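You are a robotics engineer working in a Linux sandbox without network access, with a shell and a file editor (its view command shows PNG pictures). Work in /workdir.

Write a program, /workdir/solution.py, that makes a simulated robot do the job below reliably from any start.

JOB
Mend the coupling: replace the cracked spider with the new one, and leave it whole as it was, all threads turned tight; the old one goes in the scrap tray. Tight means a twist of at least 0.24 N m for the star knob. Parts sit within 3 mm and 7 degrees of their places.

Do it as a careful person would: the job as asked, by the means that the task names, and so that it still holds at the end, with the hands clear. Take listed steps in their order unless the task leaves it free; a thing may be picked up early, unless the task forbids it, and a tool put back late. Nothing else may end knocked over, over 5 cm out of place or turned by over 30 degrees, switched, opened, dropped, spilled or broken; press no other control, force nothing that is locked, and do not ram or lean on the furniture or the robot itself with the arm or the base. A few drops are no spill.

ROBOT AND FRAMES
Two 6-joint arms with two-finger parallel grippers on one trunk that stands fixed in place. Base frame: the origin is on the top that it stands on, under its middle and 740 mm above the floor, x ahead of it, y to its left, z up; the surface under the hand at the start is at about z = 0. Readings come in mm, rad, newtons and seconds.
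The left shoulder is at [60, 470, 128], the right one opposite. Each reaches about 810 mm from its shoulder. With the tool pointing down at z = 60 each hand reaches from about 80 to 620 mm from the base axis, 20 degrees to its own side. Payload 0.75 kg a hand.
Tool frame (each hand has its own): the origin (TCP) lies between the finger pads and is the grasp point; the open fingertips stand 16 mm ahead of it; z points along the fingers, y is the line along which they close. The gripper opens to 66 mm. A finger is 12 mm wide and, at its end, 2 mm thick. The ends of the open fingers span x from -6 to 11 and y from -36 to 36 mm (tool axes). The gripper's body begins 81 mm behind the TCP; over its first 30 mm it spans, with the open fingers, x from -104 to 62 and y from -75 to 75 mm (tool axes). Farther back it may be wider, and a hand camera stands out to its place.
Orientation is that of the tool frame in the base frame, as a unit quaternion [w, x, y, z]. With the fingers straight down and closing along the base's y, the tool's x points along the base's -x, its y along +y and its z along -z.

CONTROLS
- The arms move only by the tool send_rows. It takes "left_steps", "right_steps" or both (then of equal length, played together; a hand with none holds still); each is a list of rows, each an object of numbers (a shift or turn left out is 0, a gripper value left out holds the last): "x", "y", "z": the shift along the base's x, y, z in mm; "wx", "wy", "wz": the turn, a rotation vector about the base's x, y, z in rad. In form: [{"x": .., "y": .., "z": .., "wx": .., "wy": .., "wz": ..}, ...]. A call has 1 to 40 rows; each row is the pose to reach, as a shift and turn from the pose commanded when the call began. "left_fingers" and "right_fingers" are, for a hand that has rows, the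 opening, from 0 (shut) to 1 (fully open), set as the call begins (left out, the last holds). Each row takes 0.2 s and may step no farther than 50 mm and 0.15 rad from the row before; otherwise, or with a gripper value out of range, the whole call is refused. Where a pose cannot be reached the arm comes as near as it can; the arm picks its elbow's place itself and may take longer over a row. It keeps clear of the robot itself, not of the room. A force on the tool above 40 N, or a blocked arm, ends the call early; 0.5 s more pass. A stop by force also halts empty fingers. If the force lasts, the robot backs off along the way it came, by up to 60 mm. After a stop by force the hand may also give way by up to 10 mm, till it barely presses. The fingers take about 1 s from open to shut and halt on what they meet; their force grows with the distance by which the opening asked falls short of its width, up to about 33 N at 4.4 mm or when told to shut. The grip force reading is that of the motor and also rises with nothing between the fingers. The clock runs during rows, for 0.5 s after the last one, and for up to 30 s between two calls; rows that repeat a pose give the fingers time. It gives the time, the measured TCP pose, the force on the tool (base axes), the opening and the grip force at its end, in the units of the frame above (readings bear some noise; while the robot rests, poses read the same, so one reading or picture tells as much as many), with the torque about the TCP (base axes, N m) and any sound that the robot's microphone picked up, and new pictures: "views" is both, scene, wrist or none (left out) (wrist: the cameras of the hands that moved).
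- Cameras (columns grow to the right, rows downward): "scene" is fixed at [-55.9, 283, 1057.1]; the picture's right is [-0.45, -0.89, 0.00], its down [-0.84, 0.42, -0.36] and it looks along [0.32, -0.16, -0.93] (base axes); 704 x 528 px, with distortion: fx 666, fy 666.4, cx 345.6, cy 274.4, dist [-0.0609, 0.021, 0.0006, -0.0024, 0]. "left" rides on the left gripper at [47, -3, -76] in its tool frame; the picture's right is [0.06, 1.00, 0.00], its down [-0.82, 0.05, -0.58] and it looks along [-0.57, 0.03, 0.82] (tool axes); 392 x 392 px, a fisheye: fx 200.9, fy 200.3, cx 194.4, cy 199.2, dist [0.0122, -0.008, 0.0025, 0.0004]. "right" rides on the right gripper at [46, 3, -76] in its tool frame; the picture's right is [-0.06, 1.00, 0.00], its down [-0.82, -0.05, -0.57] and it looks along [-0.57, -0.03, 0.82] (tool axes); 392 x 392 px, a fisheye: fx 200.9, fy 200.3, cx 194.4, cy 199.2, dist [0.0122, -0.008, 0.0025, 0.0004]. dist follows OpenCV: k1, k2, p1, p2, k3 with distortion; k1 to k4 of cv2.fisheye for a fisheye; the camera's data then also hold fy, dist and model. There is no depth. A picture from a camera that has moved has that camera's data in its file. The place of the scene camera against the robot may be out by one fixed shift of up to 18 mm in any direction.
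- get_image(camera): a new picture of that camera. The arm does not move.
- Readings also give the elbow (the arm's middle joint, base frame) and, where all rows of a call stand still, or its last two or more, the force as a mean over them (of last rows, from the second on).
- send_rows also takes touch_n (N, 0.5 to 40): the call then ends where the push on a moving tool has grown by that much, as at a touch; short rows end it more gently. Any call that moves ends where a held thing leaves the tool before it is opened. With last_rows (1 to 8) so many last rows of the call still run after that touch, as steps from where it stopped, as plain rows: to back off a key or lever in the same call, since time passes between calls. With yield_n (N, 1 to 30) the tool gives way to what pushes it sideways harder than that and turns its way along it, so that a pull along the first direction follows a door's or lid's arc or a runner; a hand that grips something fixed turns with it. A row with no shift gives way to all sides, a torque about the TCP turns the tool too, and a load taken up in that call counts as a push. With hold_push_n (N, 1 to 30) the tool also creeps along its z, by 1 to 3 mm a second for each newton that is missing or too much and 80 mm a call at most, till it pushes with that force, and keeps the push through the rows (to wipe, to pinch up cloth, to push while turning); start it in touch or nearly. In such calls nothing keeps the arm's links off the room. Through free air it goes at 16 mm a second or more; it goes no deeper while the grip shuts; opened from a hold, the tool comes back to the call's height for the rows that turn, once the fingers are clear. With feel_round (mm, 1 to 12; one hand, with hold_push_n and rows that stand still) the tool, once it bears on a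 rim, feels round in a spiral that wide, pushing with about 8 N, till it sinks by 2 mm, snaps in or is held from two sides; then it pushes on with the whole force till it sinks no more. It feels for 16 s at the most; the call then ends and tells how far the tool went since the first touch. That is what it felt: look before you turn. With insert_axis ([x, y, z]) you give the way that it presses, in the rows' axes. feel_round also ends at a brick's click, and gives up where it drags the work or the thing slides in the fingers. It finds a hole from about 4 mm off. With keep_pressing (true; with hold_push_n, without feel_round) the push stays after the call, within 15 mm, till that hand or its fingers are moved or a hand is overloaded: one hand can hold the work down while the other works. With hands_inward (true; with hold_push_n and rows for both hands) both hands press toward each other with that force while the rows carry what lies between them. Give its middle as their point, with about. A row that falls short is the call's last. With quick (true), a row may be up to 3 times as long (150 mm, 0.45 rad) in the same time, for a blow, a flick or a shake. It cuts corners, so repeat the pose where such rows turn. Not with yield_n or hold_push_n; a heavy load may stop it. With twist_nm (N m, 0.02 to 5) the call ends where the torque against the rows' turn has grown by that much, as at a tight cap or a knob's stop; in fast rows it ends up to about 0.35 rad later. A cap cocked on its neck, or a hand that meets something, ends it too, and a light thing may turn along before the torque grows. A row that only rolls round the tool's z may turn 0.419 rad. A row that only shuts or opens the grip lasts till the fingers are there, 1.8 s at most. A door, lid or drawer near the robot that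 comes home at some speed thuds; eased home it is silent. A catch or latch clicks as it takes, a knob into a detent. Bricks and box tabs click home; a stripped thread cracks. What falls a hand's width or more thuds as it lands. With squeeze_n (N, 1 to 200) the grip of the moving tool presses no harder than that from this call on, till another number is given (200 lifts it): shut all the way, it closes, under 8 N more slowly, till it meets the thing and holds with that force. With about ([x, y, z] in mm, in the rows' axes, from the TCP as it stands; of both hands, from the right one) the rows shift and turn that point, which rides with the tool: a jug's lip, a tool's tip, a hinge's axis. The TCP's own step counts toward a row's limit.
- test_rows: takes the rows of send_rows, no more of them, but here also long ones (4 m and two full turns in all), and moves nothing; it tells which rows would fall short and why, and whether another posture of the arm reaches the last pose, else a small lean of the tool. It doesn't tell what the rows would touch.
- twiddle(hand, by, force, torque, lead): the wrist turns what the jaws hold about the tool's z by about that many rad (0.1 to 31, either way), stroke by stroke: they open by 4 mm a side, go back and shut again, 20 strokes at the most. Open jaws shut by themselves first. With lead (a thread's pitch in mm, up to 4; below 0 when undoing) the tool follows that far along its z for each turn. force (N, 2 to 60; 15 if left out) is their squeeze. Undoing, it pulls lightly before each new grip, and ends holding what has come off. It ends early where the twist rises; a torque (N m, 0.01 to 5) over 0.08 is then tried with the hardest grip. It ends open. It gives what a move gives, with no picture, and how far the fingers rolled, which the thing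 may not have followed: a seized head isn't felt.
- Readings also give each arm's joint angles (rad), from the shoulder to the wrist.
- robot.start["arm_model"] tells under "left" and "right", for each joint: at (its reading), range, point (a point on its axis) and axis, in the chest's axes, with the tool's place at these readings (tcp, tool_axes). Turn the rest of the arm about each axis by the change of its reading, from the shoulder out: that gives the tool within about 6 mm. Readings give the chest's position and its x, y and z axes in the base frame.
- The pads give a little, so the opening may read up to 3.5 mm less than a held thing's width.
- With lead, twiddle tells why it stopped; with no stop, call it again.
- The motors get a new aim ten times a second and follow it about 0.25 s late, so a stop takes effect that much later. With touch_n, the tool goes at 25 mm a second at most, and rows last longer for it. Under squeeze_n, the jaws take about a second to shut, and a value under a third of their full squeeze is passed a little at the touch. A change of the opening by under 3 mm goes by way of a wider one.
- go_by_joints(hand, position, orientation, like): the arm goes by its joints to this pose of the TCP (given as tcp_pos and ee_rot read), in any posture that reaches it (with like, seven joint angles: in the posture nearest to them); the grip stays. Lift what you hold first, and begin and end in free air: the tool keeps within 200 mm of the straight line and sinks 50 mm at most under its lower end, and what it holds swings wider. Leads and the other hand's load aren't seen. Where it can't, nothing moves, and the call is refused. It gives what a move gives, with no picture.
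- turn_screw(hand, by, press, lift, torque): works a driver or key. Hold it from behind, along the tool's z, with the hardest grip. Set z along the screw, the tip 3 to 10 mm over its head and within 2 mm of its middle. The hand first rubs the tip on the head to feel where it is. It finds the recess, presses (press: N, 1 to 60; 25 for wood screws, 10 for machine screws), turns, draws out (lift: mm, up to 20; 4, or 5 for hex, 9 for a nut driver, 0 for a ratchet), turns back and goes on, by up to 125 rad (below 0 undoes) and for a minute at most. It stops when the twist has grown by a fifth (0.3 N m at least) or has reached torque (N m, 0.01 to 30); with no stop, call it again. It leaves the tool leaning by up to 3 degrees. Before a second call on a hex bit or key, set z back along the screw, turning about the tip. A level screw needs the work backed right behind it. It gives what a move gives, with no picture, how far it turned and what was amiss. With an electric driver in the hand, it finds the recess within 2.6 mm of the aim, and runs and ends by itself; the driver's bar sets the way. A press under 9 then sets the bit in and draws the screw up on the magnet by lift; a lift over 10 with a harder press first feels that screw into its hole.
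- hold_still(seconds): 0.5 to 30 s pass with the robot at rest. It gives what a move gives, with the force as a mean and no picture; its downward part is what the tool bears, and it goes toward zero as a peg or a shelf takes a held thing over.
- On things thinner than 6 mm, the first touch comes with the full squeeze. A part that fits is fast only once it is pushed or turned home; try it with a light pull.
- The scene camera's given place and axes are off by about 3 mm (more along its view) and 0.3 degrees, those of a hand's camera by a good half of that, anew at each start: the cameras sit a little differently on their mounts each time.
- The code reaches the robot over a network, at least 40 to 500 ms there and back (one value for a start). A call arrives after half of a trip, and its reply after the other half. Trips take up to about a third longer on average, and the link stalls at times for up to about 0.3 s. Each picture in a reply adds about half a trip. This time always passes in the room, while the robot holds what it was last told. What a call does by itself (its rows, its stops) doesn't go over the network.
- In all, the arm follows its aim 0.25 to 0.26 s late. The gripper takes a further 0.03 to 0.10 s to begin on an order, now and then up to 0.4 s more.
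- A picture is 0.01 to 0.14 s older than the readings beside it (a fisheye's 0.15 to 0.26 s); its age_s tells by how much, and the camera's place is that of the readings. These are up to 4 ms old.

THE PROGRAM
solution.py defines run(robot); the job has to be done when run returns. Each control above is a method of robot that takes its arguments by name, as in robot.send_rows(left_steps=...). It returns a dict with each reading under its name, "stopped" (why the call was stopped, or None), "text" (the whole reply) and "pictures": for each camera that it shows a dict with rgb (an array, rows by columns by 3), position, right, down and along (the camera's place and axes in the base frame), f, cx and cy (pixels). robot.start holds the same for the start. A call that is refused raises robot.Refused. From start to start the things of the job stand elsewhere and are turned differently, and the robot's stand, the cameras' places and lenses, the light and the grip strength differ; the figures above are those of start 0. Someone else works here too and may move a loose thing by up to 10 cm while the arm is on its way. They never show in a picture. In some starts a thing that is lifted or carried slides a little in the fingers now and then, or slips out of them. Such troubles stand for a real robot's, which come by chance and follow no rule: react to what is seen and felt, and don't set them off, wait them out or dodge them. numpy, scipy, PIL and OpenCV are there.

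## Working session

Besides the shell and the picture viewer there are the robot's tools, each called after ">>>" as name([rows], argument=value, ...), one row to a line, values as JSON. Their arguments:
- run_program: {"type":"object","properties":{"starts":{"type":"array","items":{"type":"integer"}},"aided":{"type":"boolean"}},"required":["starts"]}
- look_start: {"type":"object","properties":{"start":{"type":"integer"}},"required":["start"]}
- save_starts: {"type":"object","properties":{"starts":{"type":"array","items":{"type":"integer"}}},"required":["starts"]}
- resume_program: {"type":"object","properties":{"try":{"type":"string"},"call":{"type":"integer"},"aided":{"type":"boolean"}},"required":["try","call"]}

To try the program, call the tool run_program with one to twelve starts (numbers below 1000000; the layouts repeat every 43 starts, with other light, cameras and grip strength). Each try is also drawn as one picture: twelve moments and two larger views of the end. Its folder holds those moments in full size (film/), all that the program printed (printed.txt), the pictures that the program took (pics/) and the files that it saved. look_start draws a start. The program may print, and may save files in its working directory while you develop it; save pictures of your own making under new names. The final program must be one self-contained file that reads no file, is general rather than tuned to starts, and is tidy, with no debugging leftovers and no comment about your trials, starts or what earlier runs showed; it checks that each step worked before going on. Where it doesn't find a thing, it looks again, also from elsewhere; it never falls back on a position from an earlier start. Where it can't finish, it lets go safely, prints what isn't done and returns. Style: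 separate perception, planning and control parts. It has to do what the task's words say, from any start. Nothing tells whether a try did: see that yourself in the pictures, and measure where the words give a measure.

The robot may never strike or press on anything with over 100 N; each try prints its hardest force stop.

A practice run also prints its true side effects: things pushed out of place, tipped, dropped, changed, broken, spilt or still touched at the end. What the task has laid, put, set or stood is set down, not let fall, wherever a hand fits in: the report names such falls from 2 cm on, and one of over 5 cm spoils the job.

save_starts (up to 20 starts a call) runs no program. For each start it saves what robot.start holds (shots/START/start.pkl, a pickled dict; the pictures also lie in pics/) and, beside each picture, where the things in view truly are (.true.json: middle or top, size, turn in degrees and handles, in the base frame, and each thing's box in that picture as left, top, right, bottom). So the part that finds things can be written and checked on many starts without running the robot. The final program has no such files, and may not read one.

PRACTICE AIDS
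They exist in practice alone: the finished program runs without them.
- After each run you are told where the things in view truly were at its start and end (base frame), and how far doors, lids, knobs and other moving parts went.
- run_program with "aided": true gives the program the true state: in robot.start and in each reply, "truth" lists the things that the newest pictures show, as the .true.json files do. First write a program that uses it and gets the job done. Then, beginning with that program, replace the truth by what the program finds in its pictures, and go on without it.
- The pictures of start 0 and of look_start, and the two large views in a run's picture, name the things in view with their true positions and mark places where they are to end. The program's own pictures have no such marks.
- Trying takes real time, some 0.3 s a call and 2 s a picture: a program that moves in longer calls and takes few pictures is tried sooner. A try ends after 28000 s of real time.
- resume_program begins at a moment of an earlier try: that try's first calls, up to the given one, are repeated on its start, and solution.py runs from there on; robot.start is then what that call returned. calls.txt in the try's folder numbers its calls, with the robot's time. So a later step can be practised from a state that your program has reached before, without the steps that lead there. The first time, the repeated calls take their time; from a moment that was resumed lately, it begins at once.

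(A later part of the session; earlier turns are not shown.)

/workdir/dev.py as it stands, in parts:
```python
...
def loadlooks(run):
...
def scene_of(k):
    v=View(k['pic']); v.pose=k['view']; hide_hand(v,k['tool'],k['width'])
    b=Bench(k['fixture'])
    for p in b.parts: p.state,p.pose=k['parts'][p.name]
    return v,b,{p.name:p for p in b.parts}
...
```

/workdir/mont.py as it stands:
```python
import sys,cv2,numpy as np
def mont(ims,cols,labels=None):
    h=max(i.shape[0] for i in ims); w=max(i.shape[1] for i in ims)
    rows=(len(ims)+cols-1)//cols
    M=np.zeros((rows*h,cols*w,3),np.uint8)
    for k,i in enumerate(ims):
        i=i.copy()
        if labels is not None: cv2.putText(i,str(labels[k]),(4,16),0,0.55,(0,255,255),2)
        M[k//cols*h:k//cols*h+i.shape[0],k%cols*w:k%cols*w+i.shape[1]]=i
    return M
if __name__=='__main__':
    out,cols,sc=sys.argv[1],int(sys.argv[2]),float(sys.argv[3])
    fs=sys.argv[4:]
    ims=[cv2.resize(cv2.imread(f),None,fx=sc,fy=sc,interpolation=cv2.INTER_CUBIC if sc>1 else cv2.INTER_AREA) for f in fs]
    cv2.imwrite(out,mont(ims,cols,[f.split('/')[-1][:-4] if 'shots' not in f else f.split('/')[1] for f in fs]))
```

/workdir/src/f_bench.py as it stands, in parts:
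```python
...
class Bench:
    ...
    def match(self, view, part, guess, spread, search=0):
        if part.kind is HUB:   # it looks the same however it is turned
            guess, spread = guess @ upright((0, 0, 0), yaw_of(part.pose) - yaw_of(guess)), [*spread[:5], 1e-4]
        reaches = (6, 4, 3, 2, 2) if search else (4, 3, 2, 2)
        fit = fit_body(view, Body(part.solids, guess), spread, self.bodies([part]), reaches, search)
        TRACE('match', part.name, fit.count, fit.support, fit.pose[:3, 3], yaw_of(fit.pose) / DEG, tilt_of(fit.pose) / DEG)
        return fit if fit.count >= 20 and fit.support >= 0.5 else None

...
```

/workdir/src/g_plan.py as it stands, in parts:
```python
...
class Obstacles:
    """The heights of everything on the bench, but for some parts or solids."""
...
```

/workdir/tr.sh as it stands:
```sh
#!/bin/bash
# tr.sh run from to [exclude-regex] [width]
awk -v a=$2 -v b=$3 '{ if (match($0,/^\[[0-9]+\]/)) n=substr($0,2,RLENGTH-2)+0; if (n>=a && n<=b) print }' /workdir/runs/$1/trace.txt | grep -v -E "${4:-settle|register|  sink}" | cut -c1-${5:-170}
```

```bash
cd /workdir && grep -h "offered" runs/014_start*/trace.txt | awk '{$1="";print}' | sort | awk '{printf "%s;",$0} END{print ""}' | sed 's/ offered //g' | cut -c1-3000; grep -h "seated" runs/014_start*/trace.txt | cut -c1-90 | head -60
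```

```text
bridge -0.07 0.0 -0.02;bridge -0.09 0.0 -0.05;bridge -0.14 0.0 0.05;bridge -0.23 0.0 0.04;bridge -0.33 0.0 0.0;bridge 0.08 0.0 -0.01;bridge 0.14 0.0 -0.06;bridge 0.15 0.0 -0.04;bridge 0.21 0.0 0.04;bridge 0.23 0.0 0.01;bridge 0.59 0.0 -0.01;left star knob 10.63 0.0 -0.05;left star knob 10.63 0.0 -0.05;left star knob 10.63 0.0 -0.05;left star knob 10.63 0.0 -0.05;left star knob 10.63 0.0 -0.05;left star knob 10.63 0.0 -0.05;left star knob 10.63 0.0 -0.05;left star knob 10.63 0.0 -0.05;left star knob 10.63 0.0 -0.05;left star knob 10.63 0.0 -0.05;left star knob 13.77 0.0 0.02;left star knob 13.77 0.0 0.02;left star knob 13.77 0.0 0.02;left star knob 13.77 0.0 0.02;left star knob 13.77 0.0 0.02;left star knob 13.77 0.0 0.02;left star knob 13.77 0.0 0.02;left star knob 13.77 0.0 0.02;left star knob 13.77 0.0 0.02;left star knob 13.77 0.0 0.02;left star knob 14.07 0.0 -0.03;left star knob 14.07 0.0 -0.03;left star knob 14.07 0.0 -0.03;left star knob 14.07 0.0 -0.03;left star knob 14.07 0.0 -0.03;left star knob 14.07 0.0 -0.03;left star knob 14.07 0.0 -0.03;left star knob 14.07 0.0 -0.03;left star knob 14.07 0.0 -0.03;left star knob 14.07 0.0 -0.03;left star knob 14.12 0.0 0.03;left star knob 14.12 0.0 0.03;left star knob 14.12 0.0 0.03;left star knob 14.12 0.0 0.03;left star knob 14.12 0.0 0.03;left star knob 14.12 0.0 0.03;left star knob 14.12 0.0 0.03;left star knob 14.12 0.0 0.03;left star knob 14.12 0.0 0.03;left star knob 14.12 0.0 0.03;left star knob 14.29 0.0 0.03;left star knob 14.29 0.0 0.03;left star knob 14.29 0.0 0.03;left star knob 14.29 0.0 0.03;left star knob 14.29 0.0 0.03;left star knob 14.29 0.0 0.03;left star knob 14.29 0.0 0.03;left star knob 14.29 0.0 0.03;left star knob 14.29 0.0 0.03;left star knob 14.29 0.0 0.03;left star knob 14.56 0.0 0.06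;left star knob 14.56 0.0 0.06;left star knob 14.56 0.0 0.06;left star knob 14.56 0.0 0.06;left star knob 14.56 0.0 0.06;left star knob 14.56 0.0 0.06;left star knob 14.56 0.0 0.06;left star knob 14.56 0.0 0.06;left star knob 14.56 0.0 0.06;left star knob 14.56 0.0 0.06;left star knob 14.81 0.0 -0.03;left star knob 14.81 0.0 -0.03;left star knob 14.81 0.0 -0.03;left star knob 14.81 0.0 -0.03;left star knob 14.81 0.0 -0.03;left star knob 14.81 0.0 -0.03;left star knob 14.81 0.0 -0.03;left star knob 14.81 0.0 -0.03;left star knob 14.81 0.0 -0.03;left star knob 14.81 0.0 -0.03;left star knob 6.15 0.0 0.03;left star knob 6.15 0.0 0.03;left star knob 6.15 0.0 0.03;left star knob 6.15 0.0 0.03;left star knob 6.15 0.0 0.03;left star knob 6.15 0.0 0.03;left star knob 6.15 0.0 0.03;left star knob 6.15 0.0 0.03;left star knob 6.15 0.0 0.03;left star knob 6.15 0.0 0.03;left star knob 6.41 0.0 0.02;left star knob 6.41 0.0 0.02;left star knob 6.41 0.0 0.02;left star knob 6.41 0.0 0.02;left star knob 6.41 0.0 0.02;left star knob 6.41 0.0 0.02;left star knob 6.41 0.0 0.02;left star knob 6.41 0.0 0.02;left star knob 6.41 0.0 0.02;left star knob 6.41 0.0 0.02;left star knob 6.62 0.0 0.02;left star knob 6.62 
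[265] seated new spider 0.5 [ 0.04  0.45 -0.05]
[299] seated upper hub 1.19 [-0.39 -1.09 -0.27]
[341] seated bridge 1.32 [-0.77  0.    0.88]
[408] seated left star knob [ 0.18  0.87 -0.78]
[473] seated right star knob [-0.13 -0.15  0.41]
[291] seated new spider 0.99 [-0.28 -0.19  0.87]
[323] seated upper hub 0.85 [-0.02  0.83 -0.19]
[360] seated bridge 1.45 [-0.26  0.94  0.64]
[446] seated left star knob [ 1.44  1.14 -2.65]
[528] seated right star knob [-0.38  0.32 -0.87]
[252] seated new spider 1.16 [ 0.27 -0.49 -0.31]
[287] seated upper hub 1.48 [ 0.16 -1.41 -0.43]
[320] seated bridge 0.88 [ 0.38 -0.48  0.44]
[383] seated left star knob [ 0.65  0.14 -1.37]
[477] seated right star knob [-0.43  0.15  0.36]
[277] seated new spider 0.65 [ 0.41 -0.37  0.06]
[312] seated upper hub 1.34 [-0.19 -0.69  1.13]
[346] seated bridge 1.28 [-0.18  0.28  1.03]
[414] seated left star knob [ 0.6   0.51 -1.49]
[486] seated right star knob [ 1.29 -0.39  0.9 ]
[282] seated new spider 0.96 [0.29 0.54 0.72]
[334] seated upper hub 1.23 [ 0.55  0.93 -0.58]
[373] seated bridge 0.85 [-0.28  0.03  0.79]
[521] seated left star knob [ 0.72  1.47 -3.07]
[583] seated right star knob [ 0.12 -0.13  0.5 ]
[273] seated new spider 0.87 [ 0.19 -0.51 -0.41]
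[305] seated upper hub 1.86 [-0.12 -0.08  1.86]
[338] seated bridge 1.02 [ 0.07 -0.69  0.53]
[405] seated left star knob [ 1.08  0.99 -2.3 ]
[474] seated right star knob [ 0.87 -0.34 -0.08]
[260] seated new spider 1.1 [ 0.44 -0.7  -0.69]
[289] seated upper hub 1.11 [-0.38 -0.93 -0.47]
[328] seated bridge 1.13 [-0.32 -0.69  0.46]
[396] seated left star knob [-0.21  1.05  0.25]
[468] seated right star knob [ 0.3  -0.17 -0.07]
[273] seated new spider 0.73 [0.29 0.28 0.43]
[301] seated upper hub 0.8 [-0.49 -0.63 -0.09]
[335] seated bridge 0.81 [-0.22  0.37  0.65]
[417] seated left star knob [ 0.36  0.58 -1.63]
[484] seated right star knob [ 0.13  0.1  -0.12]
[236] seated new spider 1.02 [-0.23  0.14  0.89]
[269] seated upper hub 1.52 [-0.97  0.55 -1.03]
[308] seated bridge 1.62 [-0.25 -0.24  1.02]
[371] seated left star knob [-0.3   0.81  0.18]
[433] seated right star knob [ 0.25 -0.56  1.81]
[268] seated new spider 0.4 [ 0.18 -0.02 -0.08]
[298] seated upper hub 1.02 [ 0.28 -0.22  0.95]
[353] seated bridge 0.66 [-0.37  0.24  0.45]
[414] seated left star knob [ 1.06  0.72 -2.37]
[531] seated right star knob [ 0.6   0.7  -1.85]
[268] seated new spider 0.71 [0.25 0.5  0.43]
[297] seated upper hub 1.07 [-0.38  0.53 -0.84]
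[337] seated bridge 0.76 [-0.37  0.24  0.43]
[411] seated left star knob [ 0.08  0.93 -1.51]
[474] seated right star knob [ 0.02  0.37 -0.81]
```

```bash
cd /workdir && ./tr.sh 014_start20 298 335 "settle|register|  sink|match|route" 150; echo; ./tr.sh 014_start18 200 222 "settle|register|  sink|match" 190
```

```text
[298] seated upper hub 1.02 [ 0.28 -0.22  0.95]
[298] STEP fit the bridge 689.6 574.1
[298] fetch bridge 0.02 inf
[305] at grip [ 0.08 -0.76 -0.03] [-0.22  0.1   0.26]
[306] clasp bridge 35.9 [-1.5 -1.9  7.1]
[307]    TRUTH bearing bridge (68.0, 194.0, 28.0) -89.0 0 [22.0, 35.0]
[307] lifted bridge [-0.03 -0.41  2.27] [ 0.6  0.5 -9.1]
[308] grip bridge 173 181 0.7 [-1.11  0.14 18.37] [-0.21 -0.13] -0.22 35.9
[309] EVENT send_rows 714.5 stopped in row 10 (left hand): the held thing left the tool; the commanded pose is now the measured one
[309]    TRUTH bearing bridge (113.0, 178.0, 6.0) -98.0 0 [0.0, 12.0]
[309] MISHAP the left arm was stopped: stopped in row 10 (left hand): the held thing left the tool; the commanded pose is now the measured one
[311] HUNT bridge
[312] fetch bridge 0.05 inf
[321] at grip [-0.1  -0.27  0.23] [-0.13 -0.07 -0.17]
[322]    TRUTH bearing bridge (112.0, 178.0, 6.0) -98.0 0 [0.0, 12.0]
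[322] clasp bridge 35.7 [-0.4  0.3  7.2]
[323]    TRUTH bearing bridge (113.0, 177.0, 27.0) -97.0 0 [21.0, 34.0]
[323] lifted bridge [-0.15 -1.16  1.61] [ 0.6 -0.1 -8.5]
[324]    TRUTH bearing bridge (113.0, 176.0, 28.0) -97.0 0 [21.0, 34.0]
[324] grip bridge 171 168 0.66 [-0.2   0.17 18.77] [-0.45 -0.55] 0.19 35.7
[325]    TRUTH bearing bridge (294.0, 102.0, 175.0) -90.0 1 [168.0, 182.0]
[326] grip bridge 190 187 0.74 [-0.16  0.2  18.84] [-0.39 -0.54] 0.16 35.7
[327]    TRUTH upper hub (295.0, 100.0, 114.0) -89.0 0 [77.0, 151.0]
[327]    TRUTH bearing bridge (295.0, 100.0, 154.0) -90.0 1 [147.0, 162.0]
[328]    TRUTH bearing bridge (295.0, 101.0, 161.0) -90.0 1 [154.0, 167.0]
[329]    TRUTH bearing bridge (295.0, 101.0, 160.0) -90.0 1 [154.0, 167.0]
[331]    TRUTH bearing bridge (295.0, 100.0, 161.0) -90.0 1 [154.0, 167.0]
[333] grip bridge 186 187 0.72 [-0.11  0.23 18.81] [-0.34 -0.57] 0.15 35.7
[333] over seat [-0.19 -0.76 -0.24] [-0.08  0.03  0.05]
[335]    TRUTH bearing bridge (294.0, 100.0, 161.0) -90.0 1 [154.0, 167.0]

[200]    TRUTH cracked spider (346.0, -300.0, 12.0) -164.0 1 [4.0, 20.0]
[201]    TRUTH cracked spider (345.0, -300.0, 12.0) -164.0 1 [4.0, 21.0]
[202]    TRUTH cracked spider (345.0, -300.0, 12.0) -164.0 0 [4.0, 20.0]
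[204] STEP fit the new spider 172.3 416.3
[204] fetch new spider inf 1.04
[204] route [ 347.67 -299.02   70.27] [ 230. -440.  290.] 16 290.0 0.0
[205] route [228.84 440.51 288.75] [317.75 212.64  64.52] 22 288.75 0.0
[211]    TRUTH new spider (314.0, 206.0, 8.0) 38.0 1 [0.0, 17.0]
[212]    TRUTH new spider (314.0, 206.0, 8.0) 37.0 1 [0.0, 17.0]
[213] EVENT send_rows 438.5 stopped in row 8 (left hand): the force on the tool passed its limit at 47 N (the readings are from after the stop); the commanded pose is now the measured one
[213] MISHAP the left arm was stopped: stopped in row 8 (left hand): the force on the tool passed its limit at 47 N (the readings are from after the stop); the commanded pose is now the meas
[216] fetch new spider inf 1.04
[216] route [319.22 203.57  45.46] [315.74 208.76  65.25] 3 65.25 0.0
[221]    TRUTH new spider (313.0, 207.0, 8.0) 37.0 0 [0.0, 16.0]
```

```bash
cd /workdir && ./tr.sh 014_start14 374 478 "settle|register|  sink|route|offered" 130 | awk '/TRUTH/{t=$0;next} {if(t&&/grip|MISH/)print t; t=""; print}' | head -90
```

```text
[376] match left star knob 77 0.81 [145.32 166.52  -1.94] -150.34 0.19
[379] match left star knob 89 0.79 [145.48 166.22  -2.27] -150.42 0.2
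[381] match left star knob 106 0.79 [145.45 165.96  -1.62] -150.95 0.51
[381] at grip [-0.25 -0.49  1.35] [ 0.1  0.2 -0.6]
[382] clasp left star knob 30.7 [-1.7  2.5  0.4]
[383] lifted left star knob [ 0.31 -1.78  1.85] [-0.3 -1.1 -4.9]
[384] grip left star knob 7 63 0.84 [-0.99  0.23 21.52] [-4.69 -0.5 ] 59.9 30.7
[385]    TRUTH star knob (295.0, 26.0, 185.0) 87.0 4 [173.0, 197.0]
[386] grip left star knob 36 56 0.73 [-2.24  0.45 21.39] [ 0.03 -0.51] 59.71 30.7
[390]    TRUTH star knob (296.0, 25.0, 166.0) 88.0 1 [155.0, 177.0]
[392] grip left star knob 65 65 0.86 [-2.27  0.42 21.37] [ 0.03 -0.48] 59.69 30.7
[392] over seat [ 0.12 -0.81  0.23] [-0.14 -0.1   0.04]
[394] grip left star knob 64 61 0.84 [-2.28  0.4  21.37] [ 0.03 -0.46] 59.68 30.7
[394] over seat [-0.36 -0.25  0.38] [ 0.03 -0.33 -0.06]
[398]    TRUTH star knob (295.0, 25.0, 159.0) 88.0 1 [148.0, 170.0]
[398] MISHAP the left star knob did not go onto its stud
[401]    TRUTH star knob (295.0, 24.0, 190.0) 88.0 2 [179.0, 201.0]
[402] grip left star knob 59 53 0.78 [-2.29  0.41 21.38] [ 0.02 -0.46] 59.69 30.7
[403]    TRUTH star knob (295.0, 24.0, 166.0) 88.0 1 [155.0, 177.0]
[404] grip left star knob 64 64 0.84 [-2.28  0.39 21.39] [ 0.01 -0.45] 59.68 30.7
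[404] over seat [ 0.33 -0.1  -0.22] [ 0.16 -0.03 -0.04]
[407]    TRUTH star knob (295.0, 24.0, 163.0) 88.0 1 [151.0, 174.0]
[407] MISHAP the left star knob did not go onto its stud
[411]    TRUTH star knob (295.0, 23.0, 191.0) 88.0 1 [179.0, 202.0]
[411] grip left star knob 61 60 0.8 [-2.28  0.4  21.39] [-0.   -0.45] 59.68 30.7
[412]    TRUTH star knob (296.0, 24.0, 167.0) 88.0 1 [156.0, 178.0]
[413] grip left star knob 64 59 0.84 [-2.27  0.41 21.39] [-0.01 -0.44] 59.66 30.7
[413] over seat [-0.15 -0.09 -0.65] [ 0.01  0.09 -0.15]
[416] MISHAP the left star knob did not go onto its stud
[419]    TRUTH star knob (294.0, 24.0, 191.0) 88.0 1 [180.0, 202.0]
[420] grip left star knob 63 59 0.83 [-2.28  0.42 21.39] [-0.01 -0.45] 59.68 30.7
[422]    TRUTH star knob (296.0, 24.0, 165.0) 88.0 1 [155.0, 176.0]
[423] grip left star knob 63 59 0.83 [-2.28  0.41 21.39] [-0.02 -0.43] 59.66 30.7
[423] over seat [0.28 0.18 0.81] [ 0.24 -0.19  0.01]
[424]    TRUTH star knob (296.0, 24.0, 164.0) 88.0 1 [153.0, 175.0]
[426] MISHAP the left star knob did not go onto its stud
[430]    TRUTH star knob (295.0, 23.0, 189.0) 88.0 1 [178.0, 200.0]
[430] grip left star knob 58 55 0.76 [-2.27  0.4  21.39] [-0.02 -0.43] 59.66 30.7
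[432]    TRUTH star knob (295.0, 25.0, 163.0) 88.0 0 [152.0, 174.0]
[435] grip left star knob 64 60 0.84 [-2.27  0.4  21.39] [-0.02 -0.42] 59.64 30.7
[435] over seat [ 0.16 -0.05  1.5 ] [-0.03 -0.13  0.02]
[437]    TRUTH star knob (295.0, 24.0, 162.0) 88.0 1 [151.0, 173.0]
[438] MISHAP the left star knob did not go onto its stud
[441]    TRUTH star knob (294.0, 25.0, 190.0) 88.0 1 [179.0, 201.0]
[442] grip left star knob 56 56 0.74 [-2.27  0.43 21.4 ] [-0.01 -0.43] 59.65 30.7
[448]    TRUTH star knob (296.0, 24.0, 164.0) 88.0 0 [153.0, 174.0]
[449] grip left star knob 62 62 0.82 [-2.26  0.41 21.41] [-0.01 -0.41] 59.63 30.7
[449] over seat [-0.04 -0.09  2.53] [-0.23 -0.34 -0.12]
[451] MISHAP the left star knob did not go onto its stud
[454]    TRUTH star knob (295.0, 25.0, 190.0) 88.0 1 [179.0, 201.0]
[455] grip left star knob 57 54 0.75 [-2.27  0.44 21.41] [-0.   -0.42] 59.65 30.7
[457]    TRUTH star knob (295.0, 25.0, 168.0) 88.0 0 [158.0, 179.0]
[459] grip left star knob 61 61 0.8 [-2.26  0.43 21.41] [ 0.   -0.42] 59.64 30.7
[459] over seat [-0.05  0.19  0.2 ] [ 0.08 -0.17 -0.03]
[460]    TRUTH star knob (296.0, 23.0, 166.0) 88.0 1 [156.0, 177.0]
[462] MISHAP the left star knob did not go onto its stud
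[466] grip left star knob 55 55 0.72 [-2.27  0.47 21.42] [ 0.   -0.44] 59.66 30.7
[471]    TRUTH star knob (296.0, 24.0, 168.0) 88.0 1 [157.0, 179.0]
[472] grip left star knob 60 59 0.79 [-2.26  0.47 21.43] [ 0.   -0.43] 59.65 30.7
[472] over seat [ 0.07  0.2  -1.71] [ 0.24 -0.12 -0.09]
```

```bash
cd /workdir && ./tr.sh 014_start18 205 216 "register|  sink|route" 150; cat > t13.py <<'EOF'
from dev import *
K=loadlooks('014_start15')
g=[k for k in K if k['ground'] is not None][-1]; k=K[-1]
v,b,P=scene_of(k); b.ground.height=g['ground'].astype(float)
print(g['call'],k['call'],P['new spider'].position)
o=Obstacles(b)
im=cv2.applyColorMap((np.clip(o.height,0,160)*255/160).astype(np.uint8),cv2.COLORMAP_JET)[::-1,::-1]
im2=cv2.applyColorMap((np.clip(b.ground.height,0,160)*255/160).astype(np.uint8),cv2.COLORMAP_JET)[::-1,::-1]
cv2.imwrite('v/o.png',cv2.resize(np.vstack([im,im2]),None,fx=2.5,fy=2.5,interpolation=cv2.INTER_NEAREST))
EOF
python3 t13.py; ls runs/014_start15/film runs/014_start14 | head -30
```

```text
[207] match new spider 139 0.86 [315.74 209.58   0.63] -22.41 0.5
[208] settle [ 0.96 -1.88  4.33] [-0.48  0.05 -0.06] [0. 0. 0. 0. 0. 0.]
[209] settle [-0.77  0.68 -0.13] [-0.01 -0.28 -0.09] [-1.65 -5.03 -8.21  7.05  8.68 -6.37]
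[210] match new spider 178 0.89 [315.59 208.78   0.26] -22.71 1.16
[211]    TRUTH new spider (314.0, 206.0, 8.0) 38.0 1 [0.0, 17.0]
[211] settle [ -3.07   5.03 -12.43] [ 1.12  0.77 -0.08] [-0.75 -7.05 -5.01  5.29  5.86 -5.24]
[212]    TRUTH new spider (314.0, 206.0, 8.0) 37.0 1 [0.0, 17.0]
[212] settle [ -3.16   5.15 -12.33] [1.38 1.09 0.15] [-1.39  3.16  2.74  3.25 -1.6  -5.47]
[213] EVENT send_rows 438.5 stopped in row 8 (left hand): the force on the tool passed its limit at 47 N (the readings are from after the stop); the c
[213] MISHAP the left arm was stopped: stopped in row 8 (left hand): the force on the tool passed its limit at 47 N (the readings are from after the s
[216] fetch new spider inf 1.04
210 232 [381.96 247.08   0.02]
runs/014_start14:
calls.txt
film
film.png
log.pkl
looks.pkl
pics
printed.txt
solution.py
trace.txt

runs/014_start15/film:
00_0s.png
01_26s.png
02_56s.png
03_79s.png
04_107s.png
05_136s.png
06_166s.png
07_213s.png
08_271s.png
09_338s.png
10_421s.png
11_498s.png
```

View /workdir/v/o.png

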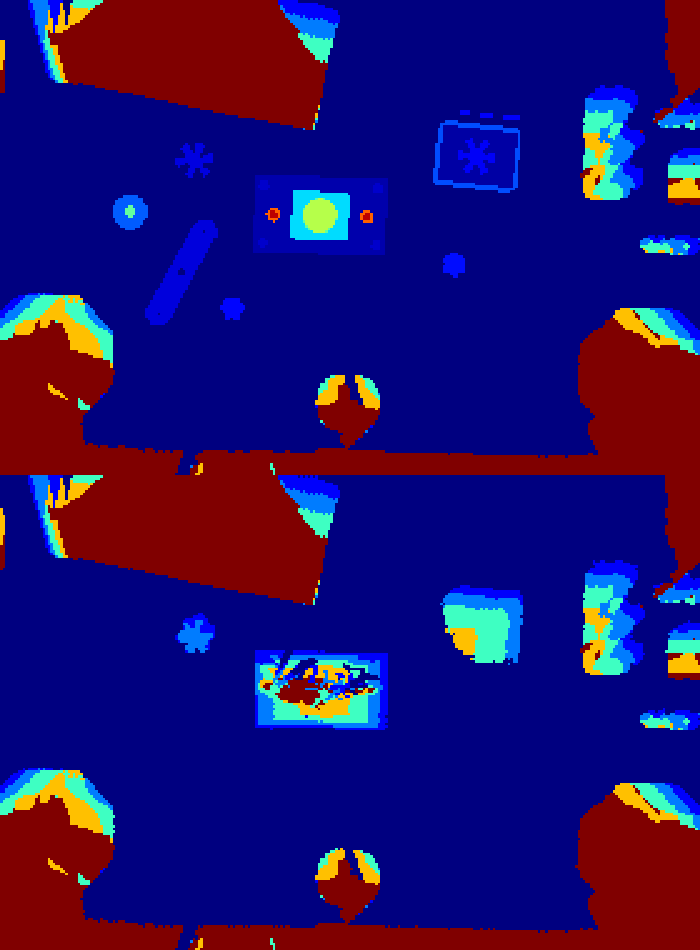

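```bash
cd /workdir && sed -n 402,409p runs/014_start14/calls.txt | cut -c1-150; cat > solution.py <<'EOF'
import numpy as np, os
def show(r,tag):
    t=[(t['centre'],t['tilt']) for t in r.get('truth') or [] if 'knob' in t['name'] and t['centre'][2]>100]
    print(tag,r['clock'],r['left_tcp_pos'],r['left_wrist_force'],t,'|',[l for l in r['text'].split('\n') if not l.startswith(('left_','right_','chest','left j','right j','clock','stops so far','truth'))])
def run(robot):
    print(os.path.exists('/workdir/runs'))
    show(robot.start,'start')
    r=robot.send_rows(left_steps=[{}]*3,hold_push_n=6,feel_round=3,views='wrist'); show(r,'feel')
    r=robot.send_rows(left_steps=[{}]*3); show(r,'still')
EOF
```

```text
402 795.2 s send_rows
403 797.5 s send_rows
404 798.4 s send_rows
405 799.7 s send_rows
406 800.9 s send_rows
407 802.1 s send_rows
408 803.5 s send_rows
409 805.0 s send_rows
```

>>> resume_program(try="014_start14", call=407, aided=true)

```text
start 14: the program ran to its end; ended at 807 s after 2 calls; force stops 0; side effects: star knob is still touched; picture: runs/015_start14/film.png
truly, at the start (base frame, mm): new spider middle [264.0, 176.0, 8.0], turned -114.0 degrees; upper hub middle [295.0, -50.0, 114.0], turned -90.0 degrees; bearing bridge middle [295.0, -50.0, 131.0], turned -90.0 degrees; star knob middle [295.0, 25.0, 148.0], turned -90.0 degrees; star knob middle [295.0, -125.0, 148.0], turned -90.0 degrees; cracked spider middle [295.0, -50.0, 83.0], turned -90.0 degrees; scrap tray top [395.0, -300.0, 4.0], turned -94.0 degrees; scrap tray middle [395.0, -300.0, 15.0], turned -94.0 degrees; inner plate middle [355.0, -500.0, 16.0], turned -89.0 degrees; inner plate middle [415.0, -500.0, 16.0], turned -92.0 degrees;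 plate rest middle [415.0, -500.0, 7.0], turned -90.0 degrees
truly, at the end (base frame, mm): new spider middle [295.0, -50.0, 83.0], turned -150.0 degrees; upper hub middle [295.0, -50.0, 114.0], turned -90.0 degrees; bearing bridge middle [295.0, -50.0, 131.0], turned -90.0 degrees; star knob middle [295.0, 25.0, 155.0], turned 88.0 degrees; star knob middle [143.0, -171.0, 11.0], turned -31.0 degrees; cracked spider middle [393.0, -300.0, 12.0], turned 176.0 degrees; scrap tray top [395.0, -300.0, 4.0], turned -94.0 degrees; leaflet middle [589.0, 44.0, 133.0], turned -80.0 degrees; inner plate middle [355.0, -500.0, 16.0], turned -89.0 degrees; pin link middle [260.0, -605.0, 23.0], turned -93.0 degrees; inner plate middle [415.0, -500.0, 16.0], turned -92.0 degrees; plate rest middle [415.0, -500.0, 7.0], turned -90.0 degrees; scrap tray middle [395.0, -300.0, 15.0], turned -94.0 degrees; inner plate middle [475.0, -500.0, 16.0], turned -89.0 degrees; pin link middle [260.0, -735.0, 23.0], turned -86.0 degrees; bush link middle [465.0, -620.0, 14.0], turned -88.0 degrees
True
start 802.1 [292.5, 23.5, 172.2] [6.0, -9.9, 5.6] [([295.0, 24.0, 163.0], 1)] | []
feel 805.9 [292.0, 24.6, 164.3] [-3.0, 3.3, -2.2] [([295.0, 25.0, 155.0], 0)] | ['the left tool went since the first touch: [-0.6, 0.8, -7.5]', 'stopped in row 3 (left hand): it sank and bears again, or is held from two sides; the commanded pose is now the measured one']
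still 807.4 [292.0, 24.6, 164.3] [-2.2, 4.1, -2.1] [([295.0, 25.0, 155.0], 0)] | []
```

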